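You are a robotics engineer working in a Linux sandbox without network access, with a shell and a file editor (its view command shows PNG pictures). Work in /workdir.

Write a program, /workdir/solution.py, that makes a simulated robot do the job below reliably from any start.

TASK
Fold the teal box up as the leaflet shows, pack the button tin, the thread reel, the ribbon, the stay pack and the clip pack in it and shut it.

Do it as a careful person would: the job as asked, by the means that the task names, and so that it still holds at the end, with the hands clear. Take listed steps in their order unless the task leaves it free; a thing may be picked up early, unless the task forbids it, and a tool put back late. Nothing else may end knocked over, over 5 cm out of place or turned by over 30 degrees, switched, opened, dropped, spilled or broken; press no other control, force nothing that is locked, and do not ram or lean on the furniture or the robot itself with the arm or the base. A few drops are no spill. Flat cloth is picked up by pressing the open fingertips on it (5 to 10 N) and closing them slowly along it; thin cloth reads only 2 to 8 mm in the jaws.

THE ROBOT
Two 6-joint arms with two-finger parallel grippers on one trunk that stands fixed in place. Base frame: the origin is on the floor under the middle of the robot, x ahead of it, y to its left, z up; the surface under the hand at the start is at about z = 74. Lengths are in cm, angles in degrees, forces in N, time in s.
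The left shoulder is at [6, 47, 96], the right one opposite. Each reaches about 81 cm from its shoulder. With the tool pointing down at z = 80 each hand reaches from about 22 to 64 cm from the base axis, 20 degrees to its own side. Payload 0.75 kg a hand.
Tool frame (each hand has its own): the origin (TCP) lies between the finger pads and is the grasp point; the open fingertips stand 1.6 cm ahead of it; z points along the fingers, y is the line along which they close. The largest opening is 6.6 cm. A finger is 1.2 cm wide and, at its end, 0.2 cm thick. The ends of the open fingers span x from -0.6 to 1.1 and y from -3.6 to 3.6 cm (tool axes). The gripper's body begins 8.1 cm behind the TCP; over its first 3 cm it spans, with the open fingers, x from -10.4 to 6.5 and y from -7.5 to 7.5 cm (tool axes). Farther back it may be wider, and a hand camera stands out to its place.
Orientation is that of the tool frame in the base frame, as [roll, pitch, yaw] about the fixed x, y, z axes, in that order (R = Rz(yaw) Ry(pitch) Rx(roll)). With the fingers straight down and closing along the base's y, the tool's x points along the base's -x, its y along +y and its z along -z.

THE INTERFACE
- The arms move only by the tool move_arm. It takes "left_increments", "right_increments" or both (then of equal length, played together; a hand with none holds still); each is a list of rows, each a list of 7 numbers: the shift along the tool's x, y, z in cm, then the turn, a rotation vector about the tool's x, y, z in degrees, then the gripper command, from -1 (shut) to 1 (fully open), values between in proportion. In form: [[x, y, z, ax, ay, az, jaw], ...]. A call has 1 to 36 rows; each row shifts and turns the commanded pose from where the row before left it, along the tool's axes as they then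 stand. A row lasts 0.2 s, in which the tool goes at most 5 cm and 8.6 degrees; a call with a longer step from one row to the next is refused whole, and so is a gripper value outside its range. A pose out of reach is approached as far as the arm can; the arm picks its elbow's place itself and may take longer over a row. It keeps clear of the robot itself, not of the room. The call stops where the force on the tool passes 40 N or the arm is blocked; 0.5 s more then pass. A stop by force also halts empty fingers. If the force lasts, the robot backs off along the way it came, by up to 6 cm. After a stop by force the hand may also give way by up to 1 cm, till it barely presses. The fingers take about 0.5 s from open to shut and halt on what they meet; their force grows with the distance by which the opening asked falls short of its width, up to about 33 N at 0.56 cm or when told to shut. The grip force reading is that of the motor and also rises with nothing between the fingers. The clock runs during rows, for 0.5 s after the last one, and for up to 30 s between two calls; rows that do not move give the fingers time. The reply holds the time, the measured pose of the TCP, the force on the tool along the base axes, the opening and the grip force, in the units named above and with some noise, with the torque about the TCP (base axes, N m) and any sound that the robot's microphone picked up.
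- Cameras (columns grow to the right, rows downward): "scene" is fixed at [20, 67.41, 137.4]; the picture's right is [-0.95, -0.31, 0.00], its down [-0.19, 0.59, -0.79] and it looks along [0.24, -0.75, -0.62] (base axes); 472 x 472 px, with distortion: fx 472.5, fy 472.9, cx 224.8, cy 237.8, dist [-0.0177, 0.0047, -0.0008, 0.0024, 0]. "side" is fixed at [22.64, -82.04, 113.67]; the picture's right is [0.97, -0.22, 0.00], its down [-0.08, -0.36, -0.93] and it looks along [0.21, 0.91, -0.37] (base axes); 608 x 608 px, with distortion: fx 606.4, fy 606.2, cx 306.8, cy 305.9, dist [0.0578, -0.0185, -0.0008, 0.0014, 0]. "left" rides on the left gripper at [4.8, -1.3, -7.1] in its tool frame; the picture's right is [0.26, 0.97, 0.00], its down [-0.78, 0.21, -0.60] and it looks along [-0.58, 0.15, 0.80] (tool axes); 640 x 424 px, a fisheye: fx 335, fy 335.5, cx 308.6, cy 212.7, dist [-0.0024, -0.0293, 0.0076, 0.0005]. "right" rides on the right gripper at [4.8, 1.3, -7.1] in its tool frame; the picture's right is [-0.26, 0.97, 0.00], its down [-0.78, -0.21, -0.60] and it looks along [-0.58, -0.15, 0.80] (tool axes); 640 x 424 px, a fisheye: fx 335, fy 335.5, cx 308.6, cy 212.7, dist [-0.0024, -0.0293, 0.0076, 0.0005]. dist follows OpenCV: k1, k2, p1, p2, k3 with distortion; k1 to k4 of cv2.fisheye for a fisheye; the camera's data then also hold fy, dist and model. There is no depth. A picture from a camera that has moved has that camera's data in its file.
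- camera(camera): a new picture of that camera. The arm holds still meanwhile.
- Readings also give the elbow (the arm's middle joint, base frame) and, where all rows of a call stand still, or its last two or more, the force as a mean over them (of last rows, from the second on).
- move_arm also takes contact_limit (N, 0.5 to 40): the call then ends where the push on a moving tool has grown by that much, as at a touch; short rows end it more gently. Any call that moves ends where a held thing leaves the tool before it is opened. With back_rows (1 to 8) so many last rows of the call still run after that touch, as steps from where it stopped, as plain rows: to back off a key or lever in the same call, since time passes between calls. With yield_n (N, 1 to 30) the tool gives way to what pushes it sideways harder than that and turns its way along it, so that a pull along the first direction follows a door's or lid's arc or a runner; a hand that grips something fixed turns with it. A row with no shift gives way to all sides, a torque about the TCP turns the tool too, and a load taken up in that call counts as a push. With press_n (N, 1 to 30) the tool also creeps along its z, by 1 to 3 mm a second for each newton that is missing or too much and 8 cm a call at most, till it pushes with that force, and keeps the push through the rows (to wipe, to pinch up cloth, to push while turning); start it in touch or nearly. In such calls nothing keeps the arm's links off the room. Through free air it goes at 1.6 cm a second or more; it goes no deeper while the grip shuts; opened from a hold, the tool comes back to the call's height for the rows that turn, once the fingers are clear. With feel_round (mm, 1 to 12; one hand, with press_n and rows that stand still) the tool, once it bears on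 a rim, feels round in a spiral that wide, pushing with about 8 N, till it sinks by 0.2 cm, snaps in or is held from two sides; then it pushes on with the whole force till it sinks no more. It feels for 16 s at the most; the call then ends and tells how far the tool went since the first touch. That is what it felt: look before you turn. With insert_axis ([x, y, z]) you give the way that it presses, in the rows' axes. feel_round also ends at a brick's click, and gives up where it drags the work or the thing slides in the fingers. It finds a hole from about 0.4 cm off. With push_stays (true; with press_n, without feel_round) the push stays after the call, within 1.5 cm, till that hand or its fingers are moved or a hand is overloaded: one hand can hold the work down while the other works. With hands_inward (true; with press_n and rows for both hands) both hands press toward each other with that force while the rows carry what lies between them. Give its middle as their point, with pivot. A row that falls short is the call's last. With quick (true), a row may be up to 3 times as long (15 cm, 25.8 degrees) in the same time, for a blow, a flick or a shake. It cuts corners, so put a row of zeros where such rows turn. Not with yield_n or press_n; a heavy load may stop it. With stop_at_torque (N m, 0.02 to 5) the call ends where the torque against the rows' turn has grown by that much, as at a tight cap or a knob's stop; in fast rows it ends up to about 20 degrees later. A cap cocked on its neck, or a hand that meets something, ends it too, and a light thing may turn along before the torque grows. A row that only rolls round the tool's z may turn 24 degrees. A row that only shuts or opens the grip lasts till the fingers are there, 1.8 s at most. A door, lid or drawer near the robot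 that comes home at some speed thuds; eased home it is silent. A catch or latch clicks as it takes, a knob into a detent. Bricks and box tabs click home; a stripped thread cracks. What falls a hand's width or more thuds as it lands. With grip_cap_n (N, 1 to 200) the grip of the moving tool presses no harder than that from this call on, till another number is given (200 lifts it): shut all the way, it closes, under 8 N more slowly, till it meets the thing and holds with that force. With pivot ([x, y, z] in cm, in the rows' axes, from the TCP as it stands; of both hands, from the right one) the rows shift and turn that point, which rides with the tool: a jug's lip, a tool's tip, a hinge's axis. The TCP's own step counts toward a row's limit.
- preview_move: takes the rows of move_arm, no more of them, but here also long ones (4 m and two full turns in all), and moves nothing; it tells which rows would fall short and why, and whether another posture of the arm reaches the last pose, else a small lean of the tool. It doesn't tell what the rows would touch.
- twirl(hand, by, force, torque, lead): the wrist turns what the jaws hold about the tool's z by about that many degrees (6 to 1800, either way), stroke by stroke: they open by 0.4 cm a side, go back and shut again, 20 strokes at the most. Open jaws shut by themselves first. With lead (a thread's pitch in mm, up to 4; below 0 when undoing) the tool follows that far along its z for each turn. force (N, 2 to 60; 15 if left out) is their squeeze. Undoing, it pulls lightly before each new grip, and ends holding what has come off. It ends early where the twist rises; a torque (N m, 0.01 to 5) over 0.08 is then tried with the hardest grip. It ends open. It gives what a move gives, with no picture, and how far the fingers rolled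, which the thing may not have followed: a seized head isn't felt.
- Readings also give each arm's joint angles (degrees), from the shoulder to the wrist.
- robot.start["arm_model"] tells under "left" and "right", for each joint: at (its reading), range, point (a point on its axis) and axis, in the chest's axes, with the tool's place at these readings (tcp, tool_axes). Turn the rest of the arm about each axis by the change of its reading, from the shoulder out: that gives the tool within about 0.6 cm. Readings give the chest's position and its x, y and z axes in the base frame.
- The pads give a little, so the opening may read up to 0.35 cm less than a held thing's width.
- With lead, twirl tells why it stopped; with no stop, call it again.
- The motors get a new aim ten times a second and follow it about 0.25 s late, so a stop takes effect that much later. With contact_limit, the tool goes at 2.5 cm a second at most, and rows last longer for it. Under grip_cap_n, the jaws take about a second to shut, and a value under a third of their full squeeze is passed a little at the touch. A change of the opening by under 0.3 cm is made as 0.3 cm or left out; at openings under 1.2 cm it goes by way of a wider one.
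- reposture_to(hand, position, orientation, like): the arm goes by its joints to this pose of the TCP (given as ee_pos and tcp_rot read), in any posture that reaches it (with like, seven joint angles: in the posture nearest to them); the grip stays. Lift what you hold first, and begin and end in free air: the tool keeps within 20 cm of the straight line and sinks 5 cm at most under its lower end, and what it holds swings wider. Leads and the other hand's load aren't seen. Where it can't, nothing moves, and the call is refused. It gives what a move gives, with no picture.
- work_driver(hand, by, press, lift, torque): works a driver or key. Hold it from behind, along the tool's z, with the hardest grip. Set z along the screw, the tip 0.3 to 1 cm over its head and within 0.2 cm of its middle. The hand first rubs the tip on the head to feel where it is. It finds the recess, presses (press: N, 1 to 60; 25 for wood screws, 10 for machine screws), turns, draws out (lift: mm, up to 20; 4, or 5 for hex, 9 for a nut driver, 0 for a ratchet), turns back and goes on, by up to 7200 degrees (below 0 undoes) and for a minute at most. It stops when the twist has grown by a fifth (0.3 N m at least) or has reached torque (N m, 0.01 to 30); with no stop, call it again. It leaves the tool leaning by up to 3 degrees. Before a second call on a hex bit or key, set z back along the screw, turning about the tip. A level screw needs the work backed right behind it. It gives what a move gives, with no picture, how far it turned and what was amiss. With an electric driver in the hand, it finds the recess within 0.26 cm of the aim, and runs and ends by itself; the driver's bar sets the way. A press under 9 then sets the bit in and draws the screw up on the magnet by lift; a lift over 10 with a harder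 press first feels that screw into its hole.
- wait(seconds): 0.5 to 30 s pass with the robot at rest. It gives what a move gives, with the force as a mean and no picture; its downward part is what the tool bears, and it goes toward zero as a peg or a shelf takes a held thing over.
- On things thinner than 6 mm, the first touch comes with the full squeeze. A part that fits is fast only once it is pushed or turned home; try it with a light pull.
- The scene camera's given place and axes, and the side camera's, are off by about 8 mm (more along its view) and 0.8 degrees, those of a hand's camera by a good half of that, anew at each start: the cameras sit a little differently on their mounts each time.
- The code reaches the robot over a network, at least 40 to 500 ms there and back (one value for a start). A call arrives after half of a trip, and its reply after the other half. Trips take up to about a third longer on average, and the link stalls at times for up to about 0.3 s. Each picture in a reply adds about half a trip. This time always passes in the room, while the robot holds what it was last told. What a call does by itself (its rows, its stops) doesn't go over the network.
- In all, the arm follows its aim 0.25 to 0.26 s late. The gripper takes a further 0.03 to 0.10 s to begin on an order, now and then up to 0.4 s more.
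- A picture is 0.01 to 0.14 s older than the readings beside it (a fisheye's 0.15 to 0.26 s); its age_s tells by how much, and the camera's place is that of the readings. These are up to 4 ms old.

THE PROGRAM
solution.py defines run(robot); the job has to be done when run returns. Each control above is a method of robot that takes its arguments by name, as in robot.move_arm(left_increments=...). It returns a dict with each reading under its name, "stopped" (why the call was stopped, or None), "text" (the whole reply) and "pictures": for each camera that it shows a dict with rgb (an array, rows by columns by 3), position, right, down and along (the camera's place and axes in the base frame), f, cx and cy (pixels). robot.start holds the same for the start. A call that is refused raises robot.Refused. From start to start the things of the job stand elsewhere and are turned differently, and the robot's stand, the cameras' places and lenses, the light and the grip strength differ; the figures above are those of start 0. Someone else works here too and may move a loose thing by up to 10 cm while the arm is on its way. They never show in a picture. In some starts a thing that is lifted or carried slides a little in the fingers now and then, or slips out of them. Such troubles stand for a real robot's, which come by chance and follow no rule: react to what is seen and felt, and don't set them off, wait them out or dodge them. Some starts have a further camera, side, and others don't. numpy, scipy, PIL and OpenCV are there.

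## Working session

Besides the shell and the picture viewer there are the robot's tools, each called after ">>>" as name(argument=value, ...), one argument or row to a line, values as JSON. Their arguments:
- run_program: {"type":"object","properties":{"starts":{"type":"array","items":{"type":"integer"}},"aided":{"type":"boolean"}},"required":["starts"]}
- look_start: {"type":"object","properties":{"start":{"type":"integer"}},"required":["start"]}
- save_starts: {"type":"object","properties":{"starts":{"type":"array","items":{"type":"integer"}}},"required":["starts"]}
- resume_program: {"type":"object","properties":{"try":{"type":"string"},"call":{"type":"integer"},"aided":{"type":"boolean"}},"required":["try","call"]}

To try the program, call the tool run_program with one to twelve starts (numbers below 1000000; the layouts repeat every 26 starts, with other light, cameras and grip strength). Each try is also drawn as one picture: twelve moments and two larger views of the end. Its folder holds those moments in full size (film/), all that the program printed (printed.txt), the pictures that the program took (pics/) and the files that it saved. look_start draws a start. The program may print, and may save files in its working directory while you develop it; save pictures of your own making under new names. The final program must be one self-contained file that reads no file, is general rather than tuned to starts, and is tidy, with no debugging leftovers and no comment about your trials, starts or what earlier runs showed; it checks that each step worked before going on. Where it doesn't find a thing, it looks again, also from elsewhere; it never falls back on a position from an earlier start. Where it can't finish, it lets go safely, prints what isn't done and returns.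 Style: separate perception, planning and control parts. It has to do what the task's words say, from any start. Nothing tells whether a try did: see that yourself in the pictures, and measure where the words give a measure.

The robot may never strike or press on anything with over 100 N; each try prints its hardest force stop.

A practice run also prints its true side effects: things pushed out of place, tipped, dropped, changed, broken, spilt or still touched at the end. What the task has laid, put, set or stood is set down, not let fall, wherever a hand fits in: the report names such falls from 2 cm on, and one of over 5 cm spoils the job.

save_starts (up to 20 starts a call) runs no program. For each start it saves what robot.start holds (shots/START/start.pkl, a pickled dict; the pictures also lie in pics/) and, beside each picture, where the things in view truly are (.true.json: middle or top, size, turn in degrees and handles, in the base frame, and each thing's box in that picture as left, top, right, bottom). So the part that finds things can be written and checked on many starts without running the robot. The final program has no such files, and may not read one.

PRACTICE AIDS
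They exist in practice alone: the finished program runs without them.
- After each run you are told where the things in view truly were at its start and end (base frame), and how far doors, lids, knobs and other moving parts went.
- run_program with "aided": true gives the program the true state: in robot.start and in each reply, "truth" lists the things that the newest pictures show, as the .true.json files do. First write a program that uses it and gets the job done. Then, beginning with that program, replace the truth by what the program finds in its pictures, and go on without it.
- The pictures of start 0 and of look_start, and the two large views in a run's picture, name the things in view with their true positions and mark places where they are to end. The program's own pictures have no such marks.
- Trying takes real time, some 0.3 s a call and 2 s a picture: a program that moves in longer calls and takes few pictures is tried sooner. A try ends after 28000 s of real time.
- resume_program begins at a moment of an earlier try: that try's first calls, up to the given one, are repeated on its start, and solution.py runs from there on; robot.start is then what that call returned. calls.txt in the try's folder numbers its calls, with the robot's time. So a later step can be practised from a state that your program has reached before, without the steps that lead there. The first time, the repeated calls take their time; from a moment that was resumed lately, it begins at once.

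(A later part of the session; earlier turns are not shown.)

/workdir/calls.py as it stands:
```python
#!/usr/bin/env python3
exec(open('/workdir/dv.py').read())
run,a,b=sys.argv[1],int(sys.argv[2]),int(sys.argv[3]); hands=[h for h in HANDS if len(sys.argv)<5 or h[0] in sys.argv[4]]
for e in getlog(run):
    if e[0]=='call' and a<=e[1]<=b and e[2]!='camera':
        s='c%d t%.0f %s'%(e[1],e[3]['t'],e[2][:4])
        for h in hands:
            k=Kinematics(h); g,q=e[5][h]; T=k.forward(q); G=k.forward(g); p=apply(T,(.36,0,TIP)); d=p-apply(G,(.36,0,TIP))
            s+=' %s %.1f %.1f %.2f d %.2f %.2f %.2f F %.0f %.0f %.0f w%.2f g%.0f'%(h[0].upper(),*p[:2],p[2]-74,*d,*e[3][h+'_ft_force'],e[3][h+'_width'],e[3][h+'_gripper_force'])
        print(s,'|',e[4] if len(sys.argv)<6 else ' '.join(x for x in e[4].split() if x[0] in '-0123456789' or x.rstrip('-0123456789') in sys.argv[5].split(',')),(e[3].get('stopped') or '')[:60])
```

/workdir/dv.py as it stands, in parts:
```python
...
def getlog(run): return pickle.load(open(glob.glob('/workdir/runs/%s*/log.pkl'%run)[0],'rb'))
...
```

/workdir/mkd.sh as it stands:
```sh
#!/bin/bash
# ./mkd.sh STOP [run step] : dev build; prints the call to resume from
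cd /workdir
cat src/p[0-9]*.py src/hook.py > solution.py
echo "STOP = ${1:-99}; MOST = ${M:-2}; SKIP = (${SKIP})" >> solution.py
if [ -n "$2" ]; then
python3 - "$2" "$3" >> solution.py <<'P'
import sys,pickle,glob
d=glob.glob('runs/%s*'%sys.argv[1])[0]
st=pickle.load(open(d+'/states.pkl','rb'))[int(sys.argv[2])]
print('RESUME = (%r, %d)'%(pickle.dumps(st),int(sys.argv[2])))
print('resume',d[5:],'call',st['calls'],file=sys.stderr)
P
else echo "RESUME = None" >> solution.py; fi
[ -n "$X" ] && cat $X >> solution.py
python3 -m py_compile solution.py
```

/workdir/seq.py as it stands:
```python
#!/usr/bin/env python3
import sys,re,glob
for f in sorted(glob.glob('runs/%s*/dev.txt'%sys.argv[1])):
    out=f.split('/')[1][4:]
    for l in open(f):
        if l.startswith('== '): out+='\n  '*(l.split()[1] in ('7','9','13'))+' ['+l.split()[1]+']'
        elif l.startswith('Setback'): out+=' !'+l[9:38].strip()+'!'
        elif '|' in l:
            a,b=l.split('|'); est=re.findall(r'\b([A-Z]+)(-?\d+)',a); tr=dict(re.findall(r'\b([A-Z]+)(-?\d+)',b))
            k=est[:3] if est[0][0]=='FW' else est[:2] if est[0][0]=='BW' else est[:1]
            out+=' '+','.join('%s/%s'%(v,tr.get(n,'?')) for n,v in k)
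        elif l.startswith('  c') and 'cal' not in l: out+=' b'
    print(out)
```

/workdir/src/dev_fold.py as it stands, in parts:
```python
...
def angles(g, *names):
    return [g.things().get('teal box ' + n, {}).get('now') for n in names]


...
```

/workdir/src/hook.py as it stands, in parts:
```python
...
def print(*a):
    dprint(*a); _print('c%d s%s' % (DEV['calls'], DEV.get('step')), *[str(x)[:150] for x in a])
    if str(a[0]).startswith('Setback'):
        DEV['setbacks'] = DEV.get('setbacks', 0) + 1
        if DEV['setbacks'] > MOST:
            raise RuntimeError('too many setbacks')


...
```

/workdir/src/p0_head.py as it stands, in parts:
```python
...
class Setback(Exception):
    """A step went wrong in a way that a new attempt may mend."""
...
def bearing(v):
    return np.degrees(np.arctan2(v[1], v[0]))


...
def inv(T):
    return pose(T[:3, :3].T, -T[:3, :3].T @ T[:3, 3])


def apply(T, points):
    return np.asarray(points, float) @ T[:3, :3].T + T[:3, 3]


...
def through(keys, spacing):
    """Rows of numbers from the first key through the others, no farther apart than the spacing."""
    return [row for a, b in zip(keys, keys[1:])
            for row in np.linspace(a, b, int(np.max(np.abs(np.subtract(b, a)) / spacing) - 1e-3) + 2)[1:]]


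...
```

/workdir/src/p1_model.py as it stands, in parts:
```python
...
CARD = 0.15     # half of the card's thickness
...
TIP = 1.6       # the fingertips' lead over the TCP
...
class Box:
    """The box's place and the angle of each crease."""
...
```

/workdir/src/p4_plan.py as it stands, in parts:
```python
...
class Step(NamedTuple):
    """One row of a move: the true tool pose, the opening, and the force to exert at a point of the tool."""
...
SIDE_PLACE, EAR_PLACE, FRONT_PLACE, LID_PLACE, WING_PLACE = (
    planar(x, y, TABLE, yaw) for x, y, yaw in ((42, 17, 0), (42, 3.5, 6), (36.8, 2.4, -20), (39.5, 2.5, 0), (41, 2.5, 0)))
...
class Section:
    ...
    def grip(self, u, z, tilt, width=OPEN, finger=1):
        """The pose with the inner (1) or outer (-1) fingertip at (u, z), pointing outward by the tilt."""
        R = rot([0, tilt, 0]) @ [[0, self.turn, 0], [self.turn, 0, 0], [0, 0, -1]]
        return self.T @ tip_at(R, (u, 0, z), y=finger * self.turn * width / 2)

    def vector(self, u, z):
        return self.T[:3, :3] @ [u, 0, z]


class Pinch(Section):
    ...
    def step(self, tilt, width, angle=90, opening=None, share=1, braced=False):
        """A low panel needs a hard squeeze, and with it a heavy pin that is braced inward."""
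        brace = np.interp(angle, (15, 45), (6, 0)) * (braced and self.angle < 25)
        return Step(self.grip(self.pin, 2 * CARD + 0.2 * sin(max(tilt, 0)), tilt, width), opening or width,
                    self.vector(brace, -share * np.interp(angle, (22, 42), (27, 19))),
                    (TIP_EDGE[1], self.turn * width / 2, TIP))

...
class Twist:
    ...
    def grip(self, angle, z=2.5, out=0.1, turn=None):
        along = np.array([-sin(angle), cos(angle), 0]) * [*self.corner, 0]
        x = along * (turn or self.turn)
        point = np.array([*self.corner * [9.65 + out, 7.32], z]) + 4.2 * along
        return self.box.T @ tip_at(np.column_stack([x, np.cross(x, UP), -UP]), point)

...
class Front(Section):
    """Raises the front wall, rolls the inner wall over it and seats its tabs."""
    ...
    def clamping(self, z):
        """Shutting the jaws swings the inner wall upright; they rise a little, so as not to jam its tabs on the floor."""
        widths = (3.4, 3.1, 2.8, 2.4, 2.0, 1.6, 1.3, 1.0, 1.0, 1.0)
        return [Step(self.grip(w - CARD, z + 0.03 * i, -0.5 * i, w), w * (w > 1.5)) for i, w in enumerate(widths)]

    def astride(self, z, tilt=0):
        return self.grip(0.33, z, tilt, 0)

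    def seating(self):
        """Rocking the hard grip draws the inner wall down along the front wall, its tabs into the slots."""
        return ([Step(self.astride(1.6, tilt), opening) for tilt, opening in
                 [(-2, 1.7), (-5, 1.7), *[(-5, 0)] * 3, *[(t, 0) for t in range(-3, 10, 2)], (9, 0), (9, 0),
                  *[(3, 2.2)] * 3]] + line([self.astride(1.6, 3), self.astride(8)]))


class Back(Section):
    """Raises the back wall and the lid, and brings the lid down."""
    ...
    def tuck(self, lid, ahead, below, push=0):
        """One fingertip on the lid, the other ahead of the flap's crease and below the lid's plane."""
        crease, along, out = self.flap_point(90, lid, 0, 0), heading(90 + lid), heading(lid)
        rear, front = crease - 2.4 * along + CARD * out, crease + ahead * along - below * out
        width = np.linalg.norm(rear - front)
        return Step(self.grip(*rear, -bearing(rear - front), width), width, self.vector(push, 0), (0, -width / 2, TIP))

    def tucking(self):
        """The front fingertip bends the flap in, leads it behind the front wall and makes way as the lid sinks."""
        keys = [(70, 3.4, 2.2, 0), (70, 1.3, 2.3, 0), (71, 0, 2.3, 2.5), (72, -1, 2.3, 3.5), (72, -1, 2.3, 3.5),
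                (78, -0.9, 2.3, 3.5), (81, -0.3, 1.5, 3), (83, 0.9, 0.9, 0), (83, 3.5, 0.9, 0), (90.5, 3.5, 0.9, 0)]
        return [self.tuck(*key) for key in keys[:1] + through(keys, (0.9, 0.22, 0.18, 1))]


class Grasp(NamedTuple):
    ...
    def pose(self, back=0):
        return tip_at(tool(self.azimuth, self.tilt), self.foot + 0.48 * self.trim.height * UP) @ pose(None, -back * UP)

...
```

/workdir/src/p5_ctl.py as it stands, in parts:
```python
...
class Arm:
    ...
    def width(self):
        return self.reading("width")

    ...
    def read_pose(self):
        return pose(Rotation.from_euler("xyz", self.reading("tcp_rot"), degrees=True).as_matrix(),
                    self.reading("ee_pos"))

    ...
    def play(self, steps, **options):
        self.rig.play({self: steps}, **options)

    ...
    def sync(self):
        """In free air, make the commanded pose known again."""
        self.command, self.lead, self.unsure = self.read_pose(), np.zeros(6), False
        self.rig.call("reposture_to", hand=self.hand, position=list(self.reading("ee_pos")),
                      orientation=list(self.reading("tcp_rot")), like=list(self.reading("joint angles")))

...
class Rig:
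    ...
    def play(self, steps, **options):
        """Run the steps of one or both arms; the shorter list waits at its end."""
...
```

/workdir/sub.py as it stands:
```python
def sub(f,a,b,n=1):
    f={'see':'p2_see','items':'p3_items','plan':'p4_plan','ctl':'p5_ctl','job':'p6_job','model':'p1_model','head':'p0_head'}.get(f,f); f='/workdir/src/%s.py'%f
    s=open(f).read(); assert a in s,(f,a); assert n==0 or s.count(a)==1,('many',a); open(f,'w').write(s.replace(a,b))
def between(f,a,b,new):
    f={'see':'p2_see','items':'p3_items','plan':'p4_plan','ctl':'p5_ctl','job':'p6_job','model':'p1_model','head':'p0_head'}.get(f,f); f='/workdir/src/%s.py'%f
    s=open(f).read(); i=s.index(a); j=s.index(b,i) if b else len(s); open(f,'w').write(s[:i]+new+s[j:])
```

```bash
cd /workdir && python3 - <<'E'
from sub import sub, between
sub('ctl','''                    arm.command, arm.unsure = arm.read_pose(), True
''','''                    arm.sync()
''')
sub('ctl','''"""In free air, make the commanded pose known again."""''','''"""After a stop, make the commanded pose known again."""''')
sub('plan','def tuck(self, lid, ahead, below, push=0):','def tuck(self, lid, ahead, below, push, weight):')
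sub('plan','''        return Step(self.grip(*rear, -bearing(rear - front), width), width, self.vector(push, 0), (0, -width / 2, TIP))''','''        T = self.grip(*rear, -bearing(rear - front), width)
        return Step(T, width, self.vector(push, -weight), (0, -width / 2, TIP))''')
between('plan','        keys = [(70, 3.4, 2.2, 0)','\n\nclass Grasp','''        keys = [(70, 3.4, 2.2, 0, 0), (70, 1.3, 2.3, 0, 0), (71, 0, 2.3, 2.2, 0), (72, -1, 2.3, 3.2, 0),
                (72, -1, 2.3, 3.2, 1), (78, -0.9, 2.3, 3, 3), (81, -0.3, 1.5, 2.2, 4), (83.5, 0.9, 0.9, 0, 4),
                (83.5, 3.5, 0.9, 0, 4), (87, 3.5, 0.9, 0, 4), (90.5, 3.5, 0.9, 0, 1)]
        return [self.tuck(*key) for key in keys[:1] + through(keys, (0.9, 0.22, 0.18, 1, 1))]
''')
sub('job','force=-step.force, contact','force=step.force * [-1, -1, 0], contact')
between('plan','    def clamping(self, z):','    def astride(','''    def clamping(self):
        """Shutting the jaws swings the inner wall upright; rocking them lifts its tabs, which would jam on the floor."""
        keys = [(3.4, 0.7, 0), (2.4, 0.7, 4), (1.6, 0.78, 1), (1, 0.85, -4), (1, 0.85, -5.5), (1, 0.85, -5.5)]
        return [Step(self.grip(w - CARD, z, tilt, w), w * (w > 1.5)) for w, z, tilt in through(keys, (0.3, 1, 1.5))]

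''')
between('job','        height = apply(inv(self.box.T)','        arm.play(front.seating())','''        if apply(inv(self.box.T) @ arm.pose(), (0, 0, TIP))[2] > 2.2:
            raise Setback("the inner wall doesn't go over")
        for widest in (1.1, 1.2, 1.4):
            arm.play(front.clamping())
            if 0.5 < arm.width() < widest:
                break
        else:
            raise Setback("the inner wall doesn't lie against the front wall")
''')
sub('plan','(90, 0.65, 3.4, 0, 6)]','(90, 0.6, 3.4, 0, 6)]')
sub('model','self.angles["lid"] > 173','self.angles["lid"] > 174')
E
grep -n "truth" runs/067_start101/calls.txt | head -2; python3 - <<'E'
exec(open('/workdir/dv.py').read())
L=getlog('067_start101')
for e in L[::-1]:
    if e[0]=='view' and e[6]:
        t=e[6]; t=t['things'] if isinstance(t,dict) else t
        print([x for x in t if 'reel' in x['name'] or 'stay' in x['name']]); break
E
```

```text
[{'name': 'thread reel', 'centre': [44.4, 0.4, 75.8], 'size': [3.0, 3.0, 3.0], 'yaw': -84.0, 'tilt': 0, 'foot_top_z': [74.3, 77.3]}, {'name': 'stay pack', 'centre': [39.8, 0.3, 75.3], 'size': [5.5, 2.8, 2.0], 'yaw': 88.0, 'tilt': 0, 'foot_top_z': [74.3, 76.3]}]
```

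```bash
cd /workdir && M=8 ./mkd.sh 99 && python3 - <<'E'
exec(open('/workdir/dv.py').read()); exec(open('/workdir/src/p4_plan.py').read())
b=Box(LID_PLACE); b.angles.update({'back wall':90,'lid':62})
print(len(Back(b).tucking()), len(Front(b).clamping()), [s.opening for s in Front(b).clamping()], Back(b).tucking()[30].force*[-1,-1,0])
E
```

```text
61 13 [np.float64(3.15), np.float64(2.9), np.float64(2.65), np.float64(2.4), np.float64(2.1333333333333333), np.float64(1.8666666666666667), np.float64(1.6), np.float64(0.0), np.float64(0.0), np.float64(0.0), np.float64(0.0), np.float64(0.0), np.float64(0.0)] [-0.   -2.84 -0.  ]
```

>>> run_program(
  starts=[130,110,111,112,113,115],
  aided=true,
)

```text
start 130: the program ran to its end; ended at 1030 s after 482 calls; force stops 0; side effects: none; picture: runs/068_start130/film.png
truly, at the start (base frame, cm): teal box middle [41.4, 3.2, 74.1], turned 11.0 degrees; button tin middle [41.2, -25.0, 75.9], turned -100.0 degrees; teal box inside top [41.4, 3.4, 74.3], turned 11.0 degrees; thread reel middle [39.7, -33.4, 76.3], turned -100.0 degrees; ribbon middle [49.6, -26.4, 75.7], turned -100.0 degrees; stay pack middle [48.4, -34.7, 75.8], turned -10.0 degrees; clip pack middle [57.6, -30.0, 75.9], turned -100.0 degrees; teal box left side middle [29.7, 0.9, 74.1], turned to 0.0 degrees (shut 90.0, open 0.0); teal box left front ear middle [31.7, -9.1, 74.1], turned to -0.0 degrees (shut 90.0, open 0.0); teal box left back ear middle [27.8, 10.6, 74.1], turned to 0.0 degrees (shut 90.0, open 0.0); teal box front wall middle [43.3, -6.5, 74.1], turned to -0.0 degrees (shut 90.0, open 0.0); teal box wall top middle [43.8, -9.0, 74.1], turned to -0.0 degrees (shut 90.0, open 0.0); teal box inner wall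 middle [44.3, -11.5, 74.1], turned to 0.0 degrees (shut 90.0, open 0.0); teal box back wall middle [39.4, 13.0, 74.1], turned to -0.0 degrees (shut 90.0, open 0.0); teal box left lid wing middle [26.8, 20.3, 74.1], turned to 0.0 degrees (shut 90.0, open 0.0); teal box right side middle [53.1, 5.6, 74.1], turned to 0.0 degrees (shut 90.0, open 0.0)
truly, at the end (base frame, cm): teal box middle [39.8, 2.2, 74.1], turned -2.0 degrees; button tin middle [36.1, 5.4, 75.4], turned -96.0 degrees; teal box inside top [39.8, 2.4, 74.3], turned -2.0 degrees; thread reel middle [44.7, 0.2, 75.8], turned -84.0 degrees; ribbon middle [43.3, 5.7, 75.2], turned -100.0 degrees; stay pack middle [39.8, 0.3, 75.3], turned 88.0 degrees; clip pack middle [35.0, 0.5, 75.4], turned -92.0 degrees; teal box wall top middle [39.6, -5.1, 78.7], turned to 83.9 degrees (shut 90.0, open 0.0); teal box left front ear middle [32.8, -4.9, 76.4], turned to 89.6 degrees (shut 90.0, open 0.0); teal box front wall middle [39.6, -5.5, 76.4], turned to 89.4 degrees (shut 90.0, open 0.0); teal box inner wall middle [39.6, -4.8, 76.5], turned to 95.1 degrees (shut 90.0, open 0.0); teal box lid flap middle [39.6, -4.3, 76.2], turned to 84.4 degrees (shut 90.0, open 0.0); teal box left back ear middle [33.0, 9.8, 76.4], turned to 89.4 degrees (shut 90.0, open 0.0); teal box right front ear middle [46.4, -5.4, 76.4], turned to 89.6 degrees (shut 90.0, open 0.0); teal box left side middle [30.2, 2.5, 76.4], turned to 89.7 degrees (shut 90.0, open 0.0); teal box left lid wing middle [30.7, 3.0, 76.6], turned to 91.1 degrees (shut 90.0, open 0.0)
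truly, parts that move: teal box left side turns from 90 (shut) to 0 (open) degrees: 0 at the start, 0 to 149.2 on the way, 89.7 at the end; teal box left front ear turns from 90 (shut) to 0 (open) degrees: -0 at the start, -30.5 to 142 on the way, 89.6 at the end; teal box left back ear turns from 90 (shut) to 0 (open) degrees: 0 at the start, -31 to 142.5 on the way, 89.4 at the end; teal box front wall turns from 90 (shut) to 0 (open) degrees: -0 at the start, -0.9 to 89.9 on the way, 89.4 at the end; teal box wall top turns from 90 (shut) to 0 (open) degrees: -0 at the start, -0.1 to 97.3 on the way, 83.9 at the end; teal box inner wall turns from 90 (shut) to 0 (open) degrees: 0 at the start, 0 to 109.6 on the way, 95.1 at the end; teal box back wall turns from 90 (shut) to 0 (open) degrees: -0 at the start, -3.1 to 90.6 on the way, 87.4 at the end; teal box left lid wing turns from 90 (shut) to 0 (open) degrees: 0 at the start, 0 to 158.3 on the way, 91.1 at the end
c89 s2 Setback: the box has left its place
c374 s14 Setback: the thread reel isn't between the fingers
c479 s19 == end t1016 39.8 2.2 -2.0 FW89 WT84 IW95 FL84 LS90 LFE90 LBE89 LW91 RFE90
c482 s19 real 1591 s

start 110: the program ran to its end; ended at 1075 s after 459 calls; force stops 0; side effects: none; picture: runs/068_start110/film.png
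truly, at the start (base frame, cm): teal box middle [43.1, 1.8, 74.1], turned 4.0 degrees; button tin middle [38.5, -26.8, 75.9], turned -94.0 degrees; teal box inside top [43.1, 1.9, 74.3], turned 4.0 degrees; thread reel middle [37.9, -35.4, 76.3], turned -94.0 degrees; ribbon middle [47.0, -27.5, 75.7], turned -94.0 degrees; stay pack middle [46.6, -35.9, 75.8], turned -4.0 degrees; clip pack middle [55.3, -30.3, 75.9], turned -94.0 degrees; teal box left side middle [31.2, 0.9, 74.1], turned to 0.0 degrees (shut 90.0, open 0.0); teal box left front ear middle [32.0, -9.2, 74.1], turned to -0.0 degrees (shut 90.0, open 0.0); teal box left back ear middle [30.5, 10.8, 74.1], turned to 0.0 degrees (shut 90.0, open 0.0); teal box front wall middle [43.8, -8.1, 74.1], turned to -0.0 degrees (shut 90.0, open 0.0); teal box wall top middle [44.0, -10.7, 74.1], turned to -0.0 degrees (shut 90.0, open 0.0); teal box inner wall middle [44.2, -13.3, 74.1], turned to 0.0 degrees (shut 90.0, open 0.0); trim board middle [46.7, -31.7, 74.4], turned -94.0 degrees; teal box back wall middle [42.4, 11.7, 74.1], turned to -0.0 degrees (shut 90.0, open 0.0); teal box left lid wing middle [30.8, 20.5, 74.1], turned to 0.0 degrees (shut 90.0, open 0.0)
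truly, at the end (base frame, cm): teal box middle [38.6, 2.1, 74.1], turned -1.0 degrees; button tin middle [35.1, 5.8, 75.4], turned -90.0 degrees; teal box inside top [38.6, 2.3, 74.3], turned -1.0 degrees; thread reel middle [43.4, 0.1, 75.8], turned -74.0 degrees; ribbon middle [42.2, 5.8, 75.2], turned -95.0 degrees; stay pack middle [38.5, -0.1, 75.3], turned 89.0 degrees; clip pack middle [33.7, 0.4, 75.4], turned -92.0 degrees; teal box wall top middle [38.4, -5.2, 78.7], turned to 81.9 degrees (shut 90.0, open 0.0); teal box left front ear middle [31.6, -5.1, 76.4], turned to 89.6 degrees (shut 90.0, open 0.0); teal box front wall middle [38.4, -5.6, 76.4], turned to 89.4 degrees (shut 90.0, open 0.0); teal box inner wall middle [38.4, -4.9, 76.5], turned to 97.1 degrees (shut 90.0, open 0.0); teal box lid flap middle [38.4, -4.4, 76.3], turned to 84.9 degrees (shut 90.0, open 0.0); teal box left back ear middle [31.6, 9.6, 76.4], turned to 89.4 degrees (shut 90.0, open 0.0); teal box right front ear middle [45.2, -5.4, 76.4], turned to 89.6 degrees (shut 90.0, open 0.0); teal box left side middle [28.9, 2.4, 76.4], turned to 89.7 degrees (shut 90.0, open 0.0); teal box left lid wing middle [29.5, 2.8, 76.7], turned to 94.0 degrees (shut 90.0, open 0.0)
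truly, parts that move: teal box left side turns from 90 (shut) to 0 (open) degrees: 0 at the start, 0 to 148.3 on the way, 89.7 at the end; teal box left front ear turns from 90 (shut) to 0 (open) degrees: -0 at the start, -34.6 to 142.4 on the way, 89.6 at the end; teal box left back ear turns from 90 (shut) to 0 (open) degrees: 0 at the start, -34.6 to 142.2 on the way, 89.4 at the end; teal box front wall turns from 90 (shut) to 0 (open) degrees: -0 at the start, -2.4 to 89.9 on the way, 89.4 at the end; teal box wall top turns from 90 (shut) to 0 (open) degrees: -0 at the start, -0.1 to 97.2 on the way, 81.9 at the end; teal box inner wall turns from 90 (shut) to 0 (open) degrees: 0 at the start, 0 to 109.8 on the way, 97.1 at the end; teal box back wall turns from 90 (shut) to 0 (open) degrees: -0 at the start, -3.3 to 90.6 on the way, 87.3 at the end; teal box left lid wing turns from 90 (shut) to 0 (open) degrees: 0 at the start, 0 to 161.5 on the way, 94 at the end
c456 s19 == end t1060 38.6 2.1 -1.0 FW89 WT82 IW97 FL85 LS90 LFE90 LBE89 LW94 RFE90
c459 s19 real 1619 s

start 111: the program ran to its end; ended at 1136 s after 464 calls; force stops 0; side effects: none; picture: runs/068_start111/film.png
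truly, at the start (base frame, cm): teal box middle [46.4, 4.7, 74.1], turned -15.0 degrees; button tin middle [39.7, -25.8, 75.9], turned -84.0 degrees; teal box inside top [46.4, 4.9, 74.3], turned -15.0 degrees; thread reel middle [40.7, -34.3, 76.3], turned -84.0 degrees; ribbon middle [48.2, -24.9, 75.7], turned -84.0 degrees; stay pack middle [49.3, -33.2, 75.8], turned 6.0 degrees; clip pack middle [56.9, -26.1, 75.9], turned -84.0 degrees; teal box left side middle [34.8, 7.7, 74.1], turned to 0.0 degrees (shut 90.0, open 0.0); teal box left front ear middle [32.2, -2.1, 74.1], turned to -0.0 degrees (shut 90.0, open 0.0); teal box left back ear middle [37.4, 17.3, 74.1], turned to 0.0 degrees (shut 90.0, open 0.0); teal box front wall middle [43.8, -4.9, 74.1], turned to -0.0 degrees (shut 90.0, open 0.0); teal box wall top middle [43.2, -7.4, 74.1], turned to -0.0 degrees (shut 90.0, open 0.0); trim board middle [48.7, -29.0, 74.4], turned -84.0 degrees; teal box inner wall middle [42.5, -9.9, 74.1], turned to 0.0 degrees (shut 90.0, open 0.0); teal box back wall middle [48.9, 14.3, 74.1], turned to -0.0 degrees (shut 90.0, open 0.0); teal box left lid wing middle [40.8, 26.4, 74.1], turned to 0.0 degrees (shut 90.0, open 0.0)
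truly, at the end (base frame, cm): teal box middle [39.7, 2.1, 74.1], turned -1.0 degrees; button tin middle [36.2, 5.7, 75.4], turned -79.0 degrees; teal box inside top [39.7, 2.3, 74.3], turned -1.0 degrees; thread reel middle [44.5, 0.0, 75.8], turned -65.0 degrees; ribbon middle [42.9, 5.5, 75.2], turned -85.0 degrees; stay pack middle [39.6, 0.0, 75.3], turned 89.0 degrees; clip pack middle [34.8, 0.3, 75.4], turned -91.0 degrees; teal box wall top middle [39.5, -5.3, 78.7], turned to 83.4 degrees (shut 90.0, open 0.0); teal box left front ear middle [32.7, -5.1, 76.4], turned to 89.6 degrees (shut 90.0, open 0.0); teal box front wall middle [39.5, -5.6, 76.4], turned to 89.4 degrees (shut 90.0, open 0.0); teal box inner wall middle [39.6, -4.9, 76.5], turned to 95.7 degrees (shut 90.0, open 0.0); teal box lid flap middle [39.6, -4.4, 76.3], turned to 84.9 degrees (shut 90.0, open 0.0); teal box left back ear middle [32.7, 9.6, 76.4], turned to 89.5 degrees (shut 90.0, open 0.0); teal box right front ear middle [46.4, -5.4, 76.4], turned to 89.6 degrees (shut 90.0, open 0.0); teal box left side middle [30.0, 2.3, 76.4], turned to 89.5 degrees (shut 90.0, open 0.0); trim board middle [48.7, -29.0, 74.4], turned -84.0 degrees
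truly, parts that move: teal box left side turns from 90 (shut) to 0 (open) degrees: 0 at the start, 0 to 147.7 on the way, 89.5 at the end; teal box left front ear turns from 90 (shut) to 0 (open) degrees: -0 at the start, -31.9 to 142 on the way, 89.6 at the end; teal box left back ear turns from 90 (shut) to 0 (open) degrees: 0 at the start, -31.8 to 142.4 on the way, 89.5 at the end; teal box front wall turns from 90 (shut) to 0 (open) degrees: -0 at the start, -1.7 to 90 on the way, 89.4 at the end; teal box wall top turns from 90 (shut) to 0 (open) degrees: -0 at the start, -0.1 to 97.3 on the way, 83.4 at the end; teal box inner wall turns from 90 (shut) to 0 (open) degrees: 0 at the start, 0 to 109.3 on the way, 95.7 at the end; teal box back wall turns from 90 (shut) to 0 (open) degrees: -0 at the start, -1.9 to 90.6 on the way, 87.4 at the end; teal box left lid wing turns from 90 (shut) to 0 (open) degrees: 0 at the start, 0 to 160.7 on the way, 93.8 at the end
c90 s2 Setback: the box has left its place
c461 s19 == end t1121 39.7 2.1 -1.0 FW89 WT83 IW96 FL85 LS90 LFE90 LBE90 RFE90
c464 s19 real 1732 s

start 112: the program ran to its end; ended at 992 s after 469 calls; force stops 1, the hardest at 40 N; side effects: none; picture: runs/068_start112/film.png
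truly, at the start (base frame, cm): teal box middle [45.8, 2.1, 74.1], turned 8.0 degrees; button tin middle [36.1, -24.0, 75.9], turned -89.0 degrees; teal box inside top [45.8, 2.2, 74.3], turned 8.0 degrees; thread reel middle [36.2, -32.6, 76.3], turned -89.0 degrees; ribbon middle [44.6, -24.0, 75.7], turned -89.0 degrees; stay pack middle [44.9, -32.4, 75.8], turned 1.0 degrees; clip pack middle [53.1, -26.1, 75.9], turned -89.0 degrees; teal box left side middle [34.1, 0.3, 74.1], turned to 0.0 degrees (shut 90.0, open 0.0); teal box left front ear middle [35.6, -9.7, 74.1], turned to -0.0 degrees (shut 90.0, open 0.0); teal box left back ear middle [32.6, 10.1, 74.1], turned to 0.0 degrees (shut 90.0, open 0.0); teal box front wall middle [47.3, -7.8, 74.1], turned to -0.0 degrees (shut 90.0, open 0.0); teal box wall top middle [47.7, -10.3, 74.1], turned to -0.0 degrees (shut 90.0, open 0.0); trim board middle [44.6, -28.2, 74.4], turned -89.0 degrees; teal box back wall middle [44.4, 11.9, 74.1], turned to -0.0 degrees (shut 90.0, open 0.0); teal box inner wall middle [48.1, -12.8, 74.1], turned to 0.0 degrees (shut 90.0, open 0.0); teal box left lid wing middle [32.2, 19.9, 74.1], turned to 0.0 degrees (shut 90.0, open 0.0)
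truly, at the end (base frame, cm): teal box middle [39.3, 1.5, 74.1], turned -1.0 degrees; button tin middle [35.6, 4.8, 75.4], turned -85.0 degrees; teal box inside top [39.3, 1.7, 74.3], turned -1.0 degrees; thread reel middle [44.1, -0.3, 75.8], turned -69.0 degrees; ribbon middle [42.7, 5.2, 75.2], turned -90.0 degrees; stay pack middle [39.3, -0.5, 75.3], turned 89.0 degrees; clip pack middle [34.3, -0.4, 75.4], turned -91.0 degrees; teal box wall top middle [39.2, -5.9, 78.7], turned to 82.3 degrees (shut 90.0, open 0.0); teal box left front ear middle [32.4, -5.7, 76.4], turned to 89.6 degrees (shut 90.0, open 0.0); teal box front wall middle [39.2, -6.2, 76.4], turned to 89.4 degrees (shut 90.0, open 0.0); teal box inner wall middle [39.2, -5.5, 76.5], turned to 96.7 degrees (shut 90.0, open 0.0); teal box lid flap middle [39.3, -5.0, 76.2], turned to 84.4 degrees (shut 90.0, open 0.0); trim board middle [44.6, -28.2, 74.4], turned -89.0 degrees; teal box left side middle [29.7, 1.6, 76.4], turned to 89.7 degrees (shut 90.0, open 0.0); teal box left back ear middle [32.3, 8.9, 76.4], turned to 89.4 degrees (shut 90.0, open 0.0); teal box right front ear middle [46.0, -5.9, 76.4], turned to 89.6 degrees (shut 90.0, open 0.0)
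truly, parts that move: teal box left side turns from 90 (shut) to 0 (open) degrees: 0 at the start, 0 to 149.8 on the way, 89.7 at the end; teal box left front ear turns from 90 (shut) to 0 (open) degrees: -0 at the start, -32.6 to 142.5 on the way, 89.6 at the end; teal box left back ear turns from 90 (shut) to 0 (open) degrees: 0 at the start, -33.1 to 142.1 on the way, 89.4 at the end; teal box front wall turns from 90 (shut) to 0 (open) degrees: -0 at the start, -1.9 to 90.6 on the way, 89.4 at the end; teal box wall top turns from 90 (shut) to 0 (open) degrees: -0 at the start, -0.2 to 97.5 on the way, 82.3 at the end; teal box back wall turns from 90 (shut) to 0 (open) degrees: -0 at the start, -3.8 to 90.6 on the way, 87.4 at the end; teal box inner wall turns from 90 (shut) to 0 (open) degrees: 0 at the start, 0 to 110.1 on the way, 96.7 at the end; teal box left lid wing turns from 90 (shut) to 0 (open) degrees: 0 at the start, 0 to 159.6 on the way, 93 at the end
c40 s1 Setback: stopped in row 16 (left hand): the force on the tool passed its limit at 40 N (the readings are from after the stop); the commanded pose is n
c466 s19 == end t980 39.3 1.5 -1.0 FW89 WT82 IW97 FL84 LS90 LFE90 LBE89 RFE90
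c469 s19 real 1561 s

start 113: the program ran to its end; ended at 1126 s after 465 calls; force stops 1, the hardest at 40 N; side effects: none; picture: runs/068_start113/film.png
truly, at the start (base frame, cm): teal box middle [43.5, 2.6, 74.1], turned 23.0 degrees; button tin middle [36.4, -27.7, 75.9], turned -106.0 degrees; teal box inside top [43.4, 2.8, 74.3], turned 23.0 degrees; thread reel middle [34.1, -36.0, 76.3], turned -106.0 degrees; ribbon middle [44.6, -30.0, 75.7], turned -106.0 degrees; stay pack middle [42.5, -38.2, 75.8], turned -16.0 degrees; clip pack middle [52.2, -34.4, 75.9], turned -106.0 degrees; teal box left side middle [32.5, -2.0, 74.1], turned to 0.0 degrees (shut 90.0, open 0.0); teal box left back ear middle [28.7, 7.1, 74.1], turned to 0.0 degrees (shut 90.0, open 0.0); teal box left front ear middle [36.5, -11.4, 74.1], turned to -0.0 degrees (shut 90.0, open 0.0); teal box back wall middle [39.6, 11.7, 74.1], turned to -0.0 degrees (shut 90.0, open 0.0); teal box front wall middle [47.4, -6.5, 74.1], turned to -0.0 degrees (shut 90.0, open 0.0); teal box left lid wing middle [25.8, 16.4, 74.1], turned to 0.0 degrees (shut 90.0, open 0.0); teal box wall top middle [48.4, -8.9, 74.1], turned to -0.0 degrees (shut 90.0, open 0.0); teal box inner wall middle [49.4, -11.3, 74.1], turned to 0.0 degrees (shut 90.0, open 0.0); trim board middle [43.4, -34.1, 74.4], turned -106.0 degrees
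truly, at the end (base frame, cm): teal box middle [38.7, 2.2, 74.1], turned -1.0 degrees; button tin middle [35.1, 5.7, 75.4], turned -100.0 degrees; teal box inside top [38.7, 2.4, 74.3], turned -1.0 degrees; thread reel middle [43.4, 0.2, 75.8], turned -86.0 degrees; ribbon middle [42.1, 5.9, 75.2], turned -106.0 degrees; stay pack middle [38.6, 0.1, 75.3], turned 89.0 degrees; clip pack middle [33.7, 0.4, 75.4], turned -91.0 degrees; teal box wall top middle [38.5, -5.1, 78.7], turned to 83.0 degrees (shut 90.0, open 0.0); teal box left front ear middle [31.8, -5.0, 76.4], turned to 89.6 degrees (shut 90.0, open 0.0); teal box front wall middle [38.5, -5.5, 76.4], turned to 89.4 degrees (shut 90.0, open 0.0); teal box inner wall middle [38.6, -4.8, 76.5], turned to 96.0 degrees (shut 90.0, open 0.0); teal box lid flap middle [38.6, -4.3, 76.2], turned to 84.4 degrees (shut 90.0, open 0.0); teal box left back ear middle [31.7, 9.7, 76.4], turned to 89.4 degrees (shut 90.0, open 0.0); trim board middle [43.4, -34.1, 74.4], turned -106.0 degrees; teal box right front ear middle [45.3, -5.3, 76.4], turned to 89.6 degrees (shut 90.0, open 0.0); teal box left side middle [29.0, 2.4, 76.4], turned to 89.9 degrees (shut 90.0, open 0.0)
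truly, parts that move: teal box left side turns from 90 (shut) to 0 (open) degrees: 0 at the start, 0 to 151.4 on the way, 89.9 at the end; teal box left back ear turns from 90 (shut) to 0 (open) degrees: 0 at the start, -47.2 to 149.8 on the way, 89.4 at the end; teal box left front ear turns from 90 (shut) to 0 (open) degrees: -0 at the start, -47.2 to 149.6 on the way, 89.6 at the end; teal box back wall turns from 90 (shut) to 0 (open) degrees: -0 at the start, -2.8 to 90.6 on the way, 87.4 at the end; teal box front wall turns from 90 (shut) to 0 (open) degrees: -0 at the start, -1.8 to 90.6 on the way, 89.4 at the end; teal box left lid wing turns from 90 (shut) to 0 (open) degrees: 0 at the start, 0 to 153.7 on the way, 89.8 at the end; teal box wall top turns from 90 (shut) to 0 (open) degrees: -0 at the start, -0.1 to 97.6 on the way, 83 at the end; teal box inner wall turns from 90 (shut) to 0 (open) degrees: 0 at the start, 0 to 109.7 on the way, 96 at the end
c34 s1 Setback: stopped in row 18 (left hand): the force on the tool passed its limit at 40 N (the readings are from after the stop); the commanded pose is n
c462 s19 == end t1111 38.7 2.2 -1.0 FW89 WT83 IW96 FL84 LS90 LFE90 LBE89 RFE90
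c465 s19 real 1678 s

start 115: the program ran to its end; ended at 1140 s after 483 calls; force stops 0; side effects: none; picture: runs/068_start115/film.png
truly, at the start (base frame, cm): teal box middle [41.5, 1.0, 74.1], turned -25.0 degrees; button tin middle [35.2, -28.1, 75.9], turned -89.0 degrees; teal box inside top [41.6, 1.2, 74.3], turned -25.0 degrees; thread reel middle [35.3, -36.7, 76.3], turned -89.0 degrees; ribbon middle [43.7, -27.9, 75.7], turned -89.0 degrees; stay pack middle [44.0, -36.3, 75.8], turned 1.0 degrees; clip pack middle [52.2, -29.9, 75.9], turned -89.0 degrees; teal box left front ear middle [26.4, -3.2, 74.1], turned to -0.0 degrees (shut 90.0, open 0.0); teal box left side middle [30.7, 6.0, 74.1], turned to 0.0 degrees (shut 90.0, open 0.0); teal box front wall middle [37.4, -8.0, 74.1], turned to -0.0 degrees (shut 90.0, open 0.0); teal box wall top middle [36.3, -10.3, 74.1], turned to -0.0 degrees (shut 90.0, open 0.0); teal box inner wall middle [35.2, -12.6, 74.1], turned to 0.0 degrees (shut 90.0, open 0.0); trim board middle [43.7, -32.1, 74.4], turned -89.0 degrees; teal box left back ear middle [34.9, 15.0, 74.1], turned to 0.0 degrees (shut 90.0, open 0.0); teal box back wall middle [45.7, 10.0, 74.1], turned to -0.0 degrees (shut 90.0, open 0.0); teal box right front ear middle [48.1, -13.2, 74.1], turned to -0.0 degrees (shut 90.0, open 0.0)
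truly, at the end (base frame, cm): teal box middle [39.7, 2.3, 74.1], turned -1.0 degrees; button tin middle [36.0, 5.6, 75.4], turned -83.0 degrees; teal box inside top [39.7, 2.5, 74.3], turned -1.0 degrees; thread reel middle [44.6, 0.1, 75.8], turned -69.0 degrees; ribbon middle [43.2, 5.6, 75.2], turned -90.0 degrees; stay pack middle [39.8, 0.1, 75.3], turned 89.0 degrees; clip pack middle [34.8, 0.3, 75.4], turned -91.0 degrees; teal box wall top middle [39.6, -5.1, 78.7], turned to 81.9 degrees (shut 90.0, open 0.0); teal box left front ear middle [32.8, -5.0, 76.4], turned to 89.6 degrees (shut 90.0, open 0.0); teal box front wall middle [39.6, -5.4, 76.4], turned to 89.4 degrees (shut 90.0, open 0.0); teal box inner wall middle [39.6, -4.7, 76.5], turned to 97.1 degrees (shut 90.0, open 0.0); teal box lid flap middle [39.6, -4.2, 76.2], turned to 84.6 degrees (shut 90.0, open 0.0); trim board middle [43.7, -32.1, 74.4], turned -89.0 degrees; teal box left back ear middle [32.6, 9.7, 76.4], turned to 89.6 degrees (shut 90.0, open 0.0); teal box right front ear middle [46.4, -5.1, 76.4], turned to 89.6 degrees (shut 90.0, open 0.0); teal box back wall middle [39.8, 10.1, 76.4], turned to 87.4 degrees (shut 90.0, open 0.0)
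truly, parts that move: teal box left front ear turns from 90 (shut) to 0 (open) degrees: -0 at the start, -30.6 to 142.4 on the way, 89.6 at the end; teal box left side turns from 90 (shut) to 0 (open) degrees: 0 at the start, 0 to 147.5 on the way, 89.6 at the end; teal box front wall turns from 90 (shut) to 0 (open) degrees: -0 at the start, -2.1 to 89.9 on the way, 89.4 at the end; teal box wall top turns from 90 (shut) to 0 (open) degrees: -0 at the start, -0.1 to 93.4 on the way, 81.9 at the end; teal box inner wall turns from 90 (shut) to 0 (open) degrees: 0 at the start, 0 to 110.2 on the way, 97.1 at the end; teal box left back ear turns from 90 (shut) to 0 (open) degrees: 0 at the start, -30.6 to 142.6 on the way, 89.6 at the end; teal box back wall turns from 90 (shut) to 0 (open) degrees: -0 at the start, -4 to 90.6 on the way, 87.4 at the end; teal box right front ear turns from 90 (shut) to 0 (open) degrees: -0 at the start, -22.8 to 134 on the way, 89.6 at the end
c480 s19 == end t1126 39.7 2.3 -1.0 FW89 WT82 IW97 FL85 LS90 LFE90 LBE90 RFE90
c483 s19 real 1761 s
```

```bash
cd /workdir; for s in 130 110 111 112 113 115; do c=$(sed -n '/== 19/,$p' runs/068_start$s/dev.txt | grep -E 'BW(9[0-9]|8[5-9]) L' | head -1 | sed 's/^ *c\([0-9]*\) .*/\1/'); ./calls.py 068_start$s $((c+3)) $((c+4)) r BW,L,FL | cut -c1-120; tail -3 runs/068_start$s/dev.txt | head -1 | cut -c1-100; done; ./seq.py 068 | grep '^start' | cut -c1-200; ./calls.py 068_start112 37 40 l LS | cut -c1-120;  ./calls.py 068_start113 31 34 l LS | cut -c1-120
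```

```text
c469 t1000 move R 39.5 -2.6 5.75 d -0.31 0.07 -0.07 F -6 -7 4 w2.99 g0 | 39.7 2.6 -2.0 BW87 L86 FL90 
c470 t1006 move R 39.7 -4.4 3.82 d -0.10 -0.01 -0.18 F 10 11 -2 w6.07 g0 | 39.8 2.2 -2.0 BW87 L95 FL84 
  c479 t1016 #655 155/17 @39.8 2.2 -1 err 0.03 0.04 0.14 0.5 BW89 L88 | 
c446 t1042 move R 39.5 -2.7 5.55 d -0.32 0.06 -0.23 F -9 -10 1 w3.01 g0 | 38.4 2.3 -1.0 BW87 L87 FL90 
c447 t1048 move R 39.8 -4.4 3.82 d -0.04 0.12 -0.16 F 10 11 -3 w6.09 g0 | 38.6 2.1 -1.0 BW87 L95 FL85 
  c456 t1060 #621 134/19 @39.9 2.1 -1 err 1.34 -0.04 -0.06 0.5 BW85 L92 | 
c451 t1102 move R 39.4 -2.5 5.86 d -0.39 0.23 -0.04 F -9 -10 2 w2.96 g0 | 39.6 2.5 -1.0 BW86 L86 FL91 
c452 t1108 move R 39.5 -4.4 3.94 d -0.25 0.10 -0.15 F 10 11 -2 w6.04 g0 | 39.7 2.1 -1.0 BW87 L95 FL85 
  c461 t1121 #629 134/24 @39.8 2.0 -1 err 0.13 -0.10 -0.18 0.2 BW86 L92 | 
c456 t963 move R 40.1 -2.6 5.42 d -0.18 -0.01 -0.29 F -8 -9 2 w2.96 g0 | 39.2 2.9 -1.0 BW87 L87 FL91 
c457 t969 move R 40.2 -4.2 3.85 d -0.06 0.14 -0.05 F 11 11 -1 w6.02 g0 | 39.3 1.5 -1.0 BW87 L95 FL84 
  c466 t980 #635 142/25 @39.9 1.2 -1 err 0.61 -0.25 0.17 0.4 BW90 L89 | 
c452 t1093 move R 39.4 -2.3 5.64 d -0.41 0.14 -0.15 F -9 -10 3 w2.94 g5 | 38.6 2.4 -1.0 BW88 L86 FL105 
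c453 t1098 move R 39.7 -4.0 3.78 d -0.08 0.11 -0.20 F 11 12 -4 w6.10 g0 | 38.7 2.2 -1.0 BW87 L95 FL84 
  c462 t1111 #631 119/15 @39.4 2.5 -0 err 0.69 0.30 0.05 0.7 BW90 L88 | 
c470 t1108 move R 39.6 -2.1 5.72 d -0.38 0.24 0.04 F -8 -8 2 w3.01 g0 | 39.6 2.7 0.0 BW87 L86 FL91 
c471 t1114 move R 39.9 -4.0 3.72 d -0.08 0.07 -0.15 F 10 12 -3 w6.11 g0 | 39.7 2.3 -1.0 BW87 L95 FL85 
  c480 t1126 #653 167/31 @39.4 2.7 -0 err -0.34 0.38 -0.01 0.8 BW91 L87 | 
start110 [0] [1] b b 0/0 12/13 25/23 46/45 78/78 86/87 [2] b b 1/0 10/9 18/20 30/28 75/77 85/85 [3] b b -9/-8 85/85 [4] -14/-14 85/85 [5] b b -15/-14 87/85 [6] b b -9/-8 86/85
start111 [0] [1] b b 0/0 17/14 32/30 75/74 85/86 [2] b b -0/0 8/9 21/22 33/30 70/70 !the box has left its place! 72/? b b 69/70 83/84 87/88 [3] -11/-11 85/85 [4] -12/-12 85/86 [5] b b -13/-12 87/85 [6
start112 [0] [1] b b -0/0 14/14 !stopped in row 16 (left hand)! 27/26 b b 27/26 52/51 75/75 86/86 [2] 1/0 8/8 14/17 27/26 48/49 76/75 84/85 87/87 [3] b b -10/-10 85/85 [4] -12/-12 86/86 [5] b b -13/-1
start113 [0] [1] b b 1/0 !stopped in row 18 (left hand)! 10/10 13/10 30/25 77/76 87/88 [2] b b 1/0 11/10 20/19 34/34 69/70 84/85 88/88 [3] b b -13/-13 85/85 [4] -20/-20 86/86 [5] b b -21/-20 87/86 [6]
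start115 [0] [1] b b 0/0 8/9 25/22 48/46 76/76 86/86 [2] b b -1/0 6/6 12/16 24/25 44/44 75/76 84/85 [3] b b -8/-8 85/85 [4] -12/-12 85/86 [5] b b -12/-12 87/86 [6] b b -8/-7 86/85
start130 [0] [1] b b 1/0 13/10 29/26 75/75 86/86 [2] b b 1/0 6/7 13/16 24/24 36/37 !the box has left its place! 34/? b b 34/36 72/69 83/83 86/87 [3] -9/-8 85/85 [4] -12/-12 85/86 [5] b b -12/-12 87/85
c37 t63 move L 31.7 20.4 0.65 d 0.02 0.15 -0.09 F 2 -2 4 w6.59 g0 | 42.3 16.3 -1.0 LS14 
c38 t64 move L 31.6 20.4 0.11 d -0.08 0.13 -0.04 F 2 -1 28 w6.59 g0 | 42.3 16.3 -1.0 LS14 
c39 t65 move L 31.8 20.4 0.11 d -0.19 0.16 -0.05 F -14 7 28 w5.84 g12 | 42.2 16.3 -1.0 LS14 
c40 t69 move L 32.4 20.4 1.55 d 0.01 0.16 -7.01 F 9 -6 2 w3.98 g3 | 43.2 16.2 -1.0 LS56 stopped in row 16 (left hand): t
c31 t60 move L 30.8 19.0 0.77 d 0.02 0.04 0.01 F 1 -2 4 w6.59 g0 | 41.8 15.4 2.0 LS0 
c32 t62 move L 30.8 19.0 0.32 d 0.04 0.06 0.16 F 3 -2 30 w6.59 g0 | 41.8 15.4 2.0 LS0 
c33 t63 move L 31.0 19.0 0.35 d -0.09 0.03 0.18 F -11 2 29 w5.94 g16 | 41.6 15.4 2.0 LS0 
c34 t67 move L 31.5 18.8 2.46 d 0.03 -0.17 -6.03 F 2 1 9 w5.99 g0 | 42.0 15.3 2.0 LS10 stopped in row 18 (left hand): th
```

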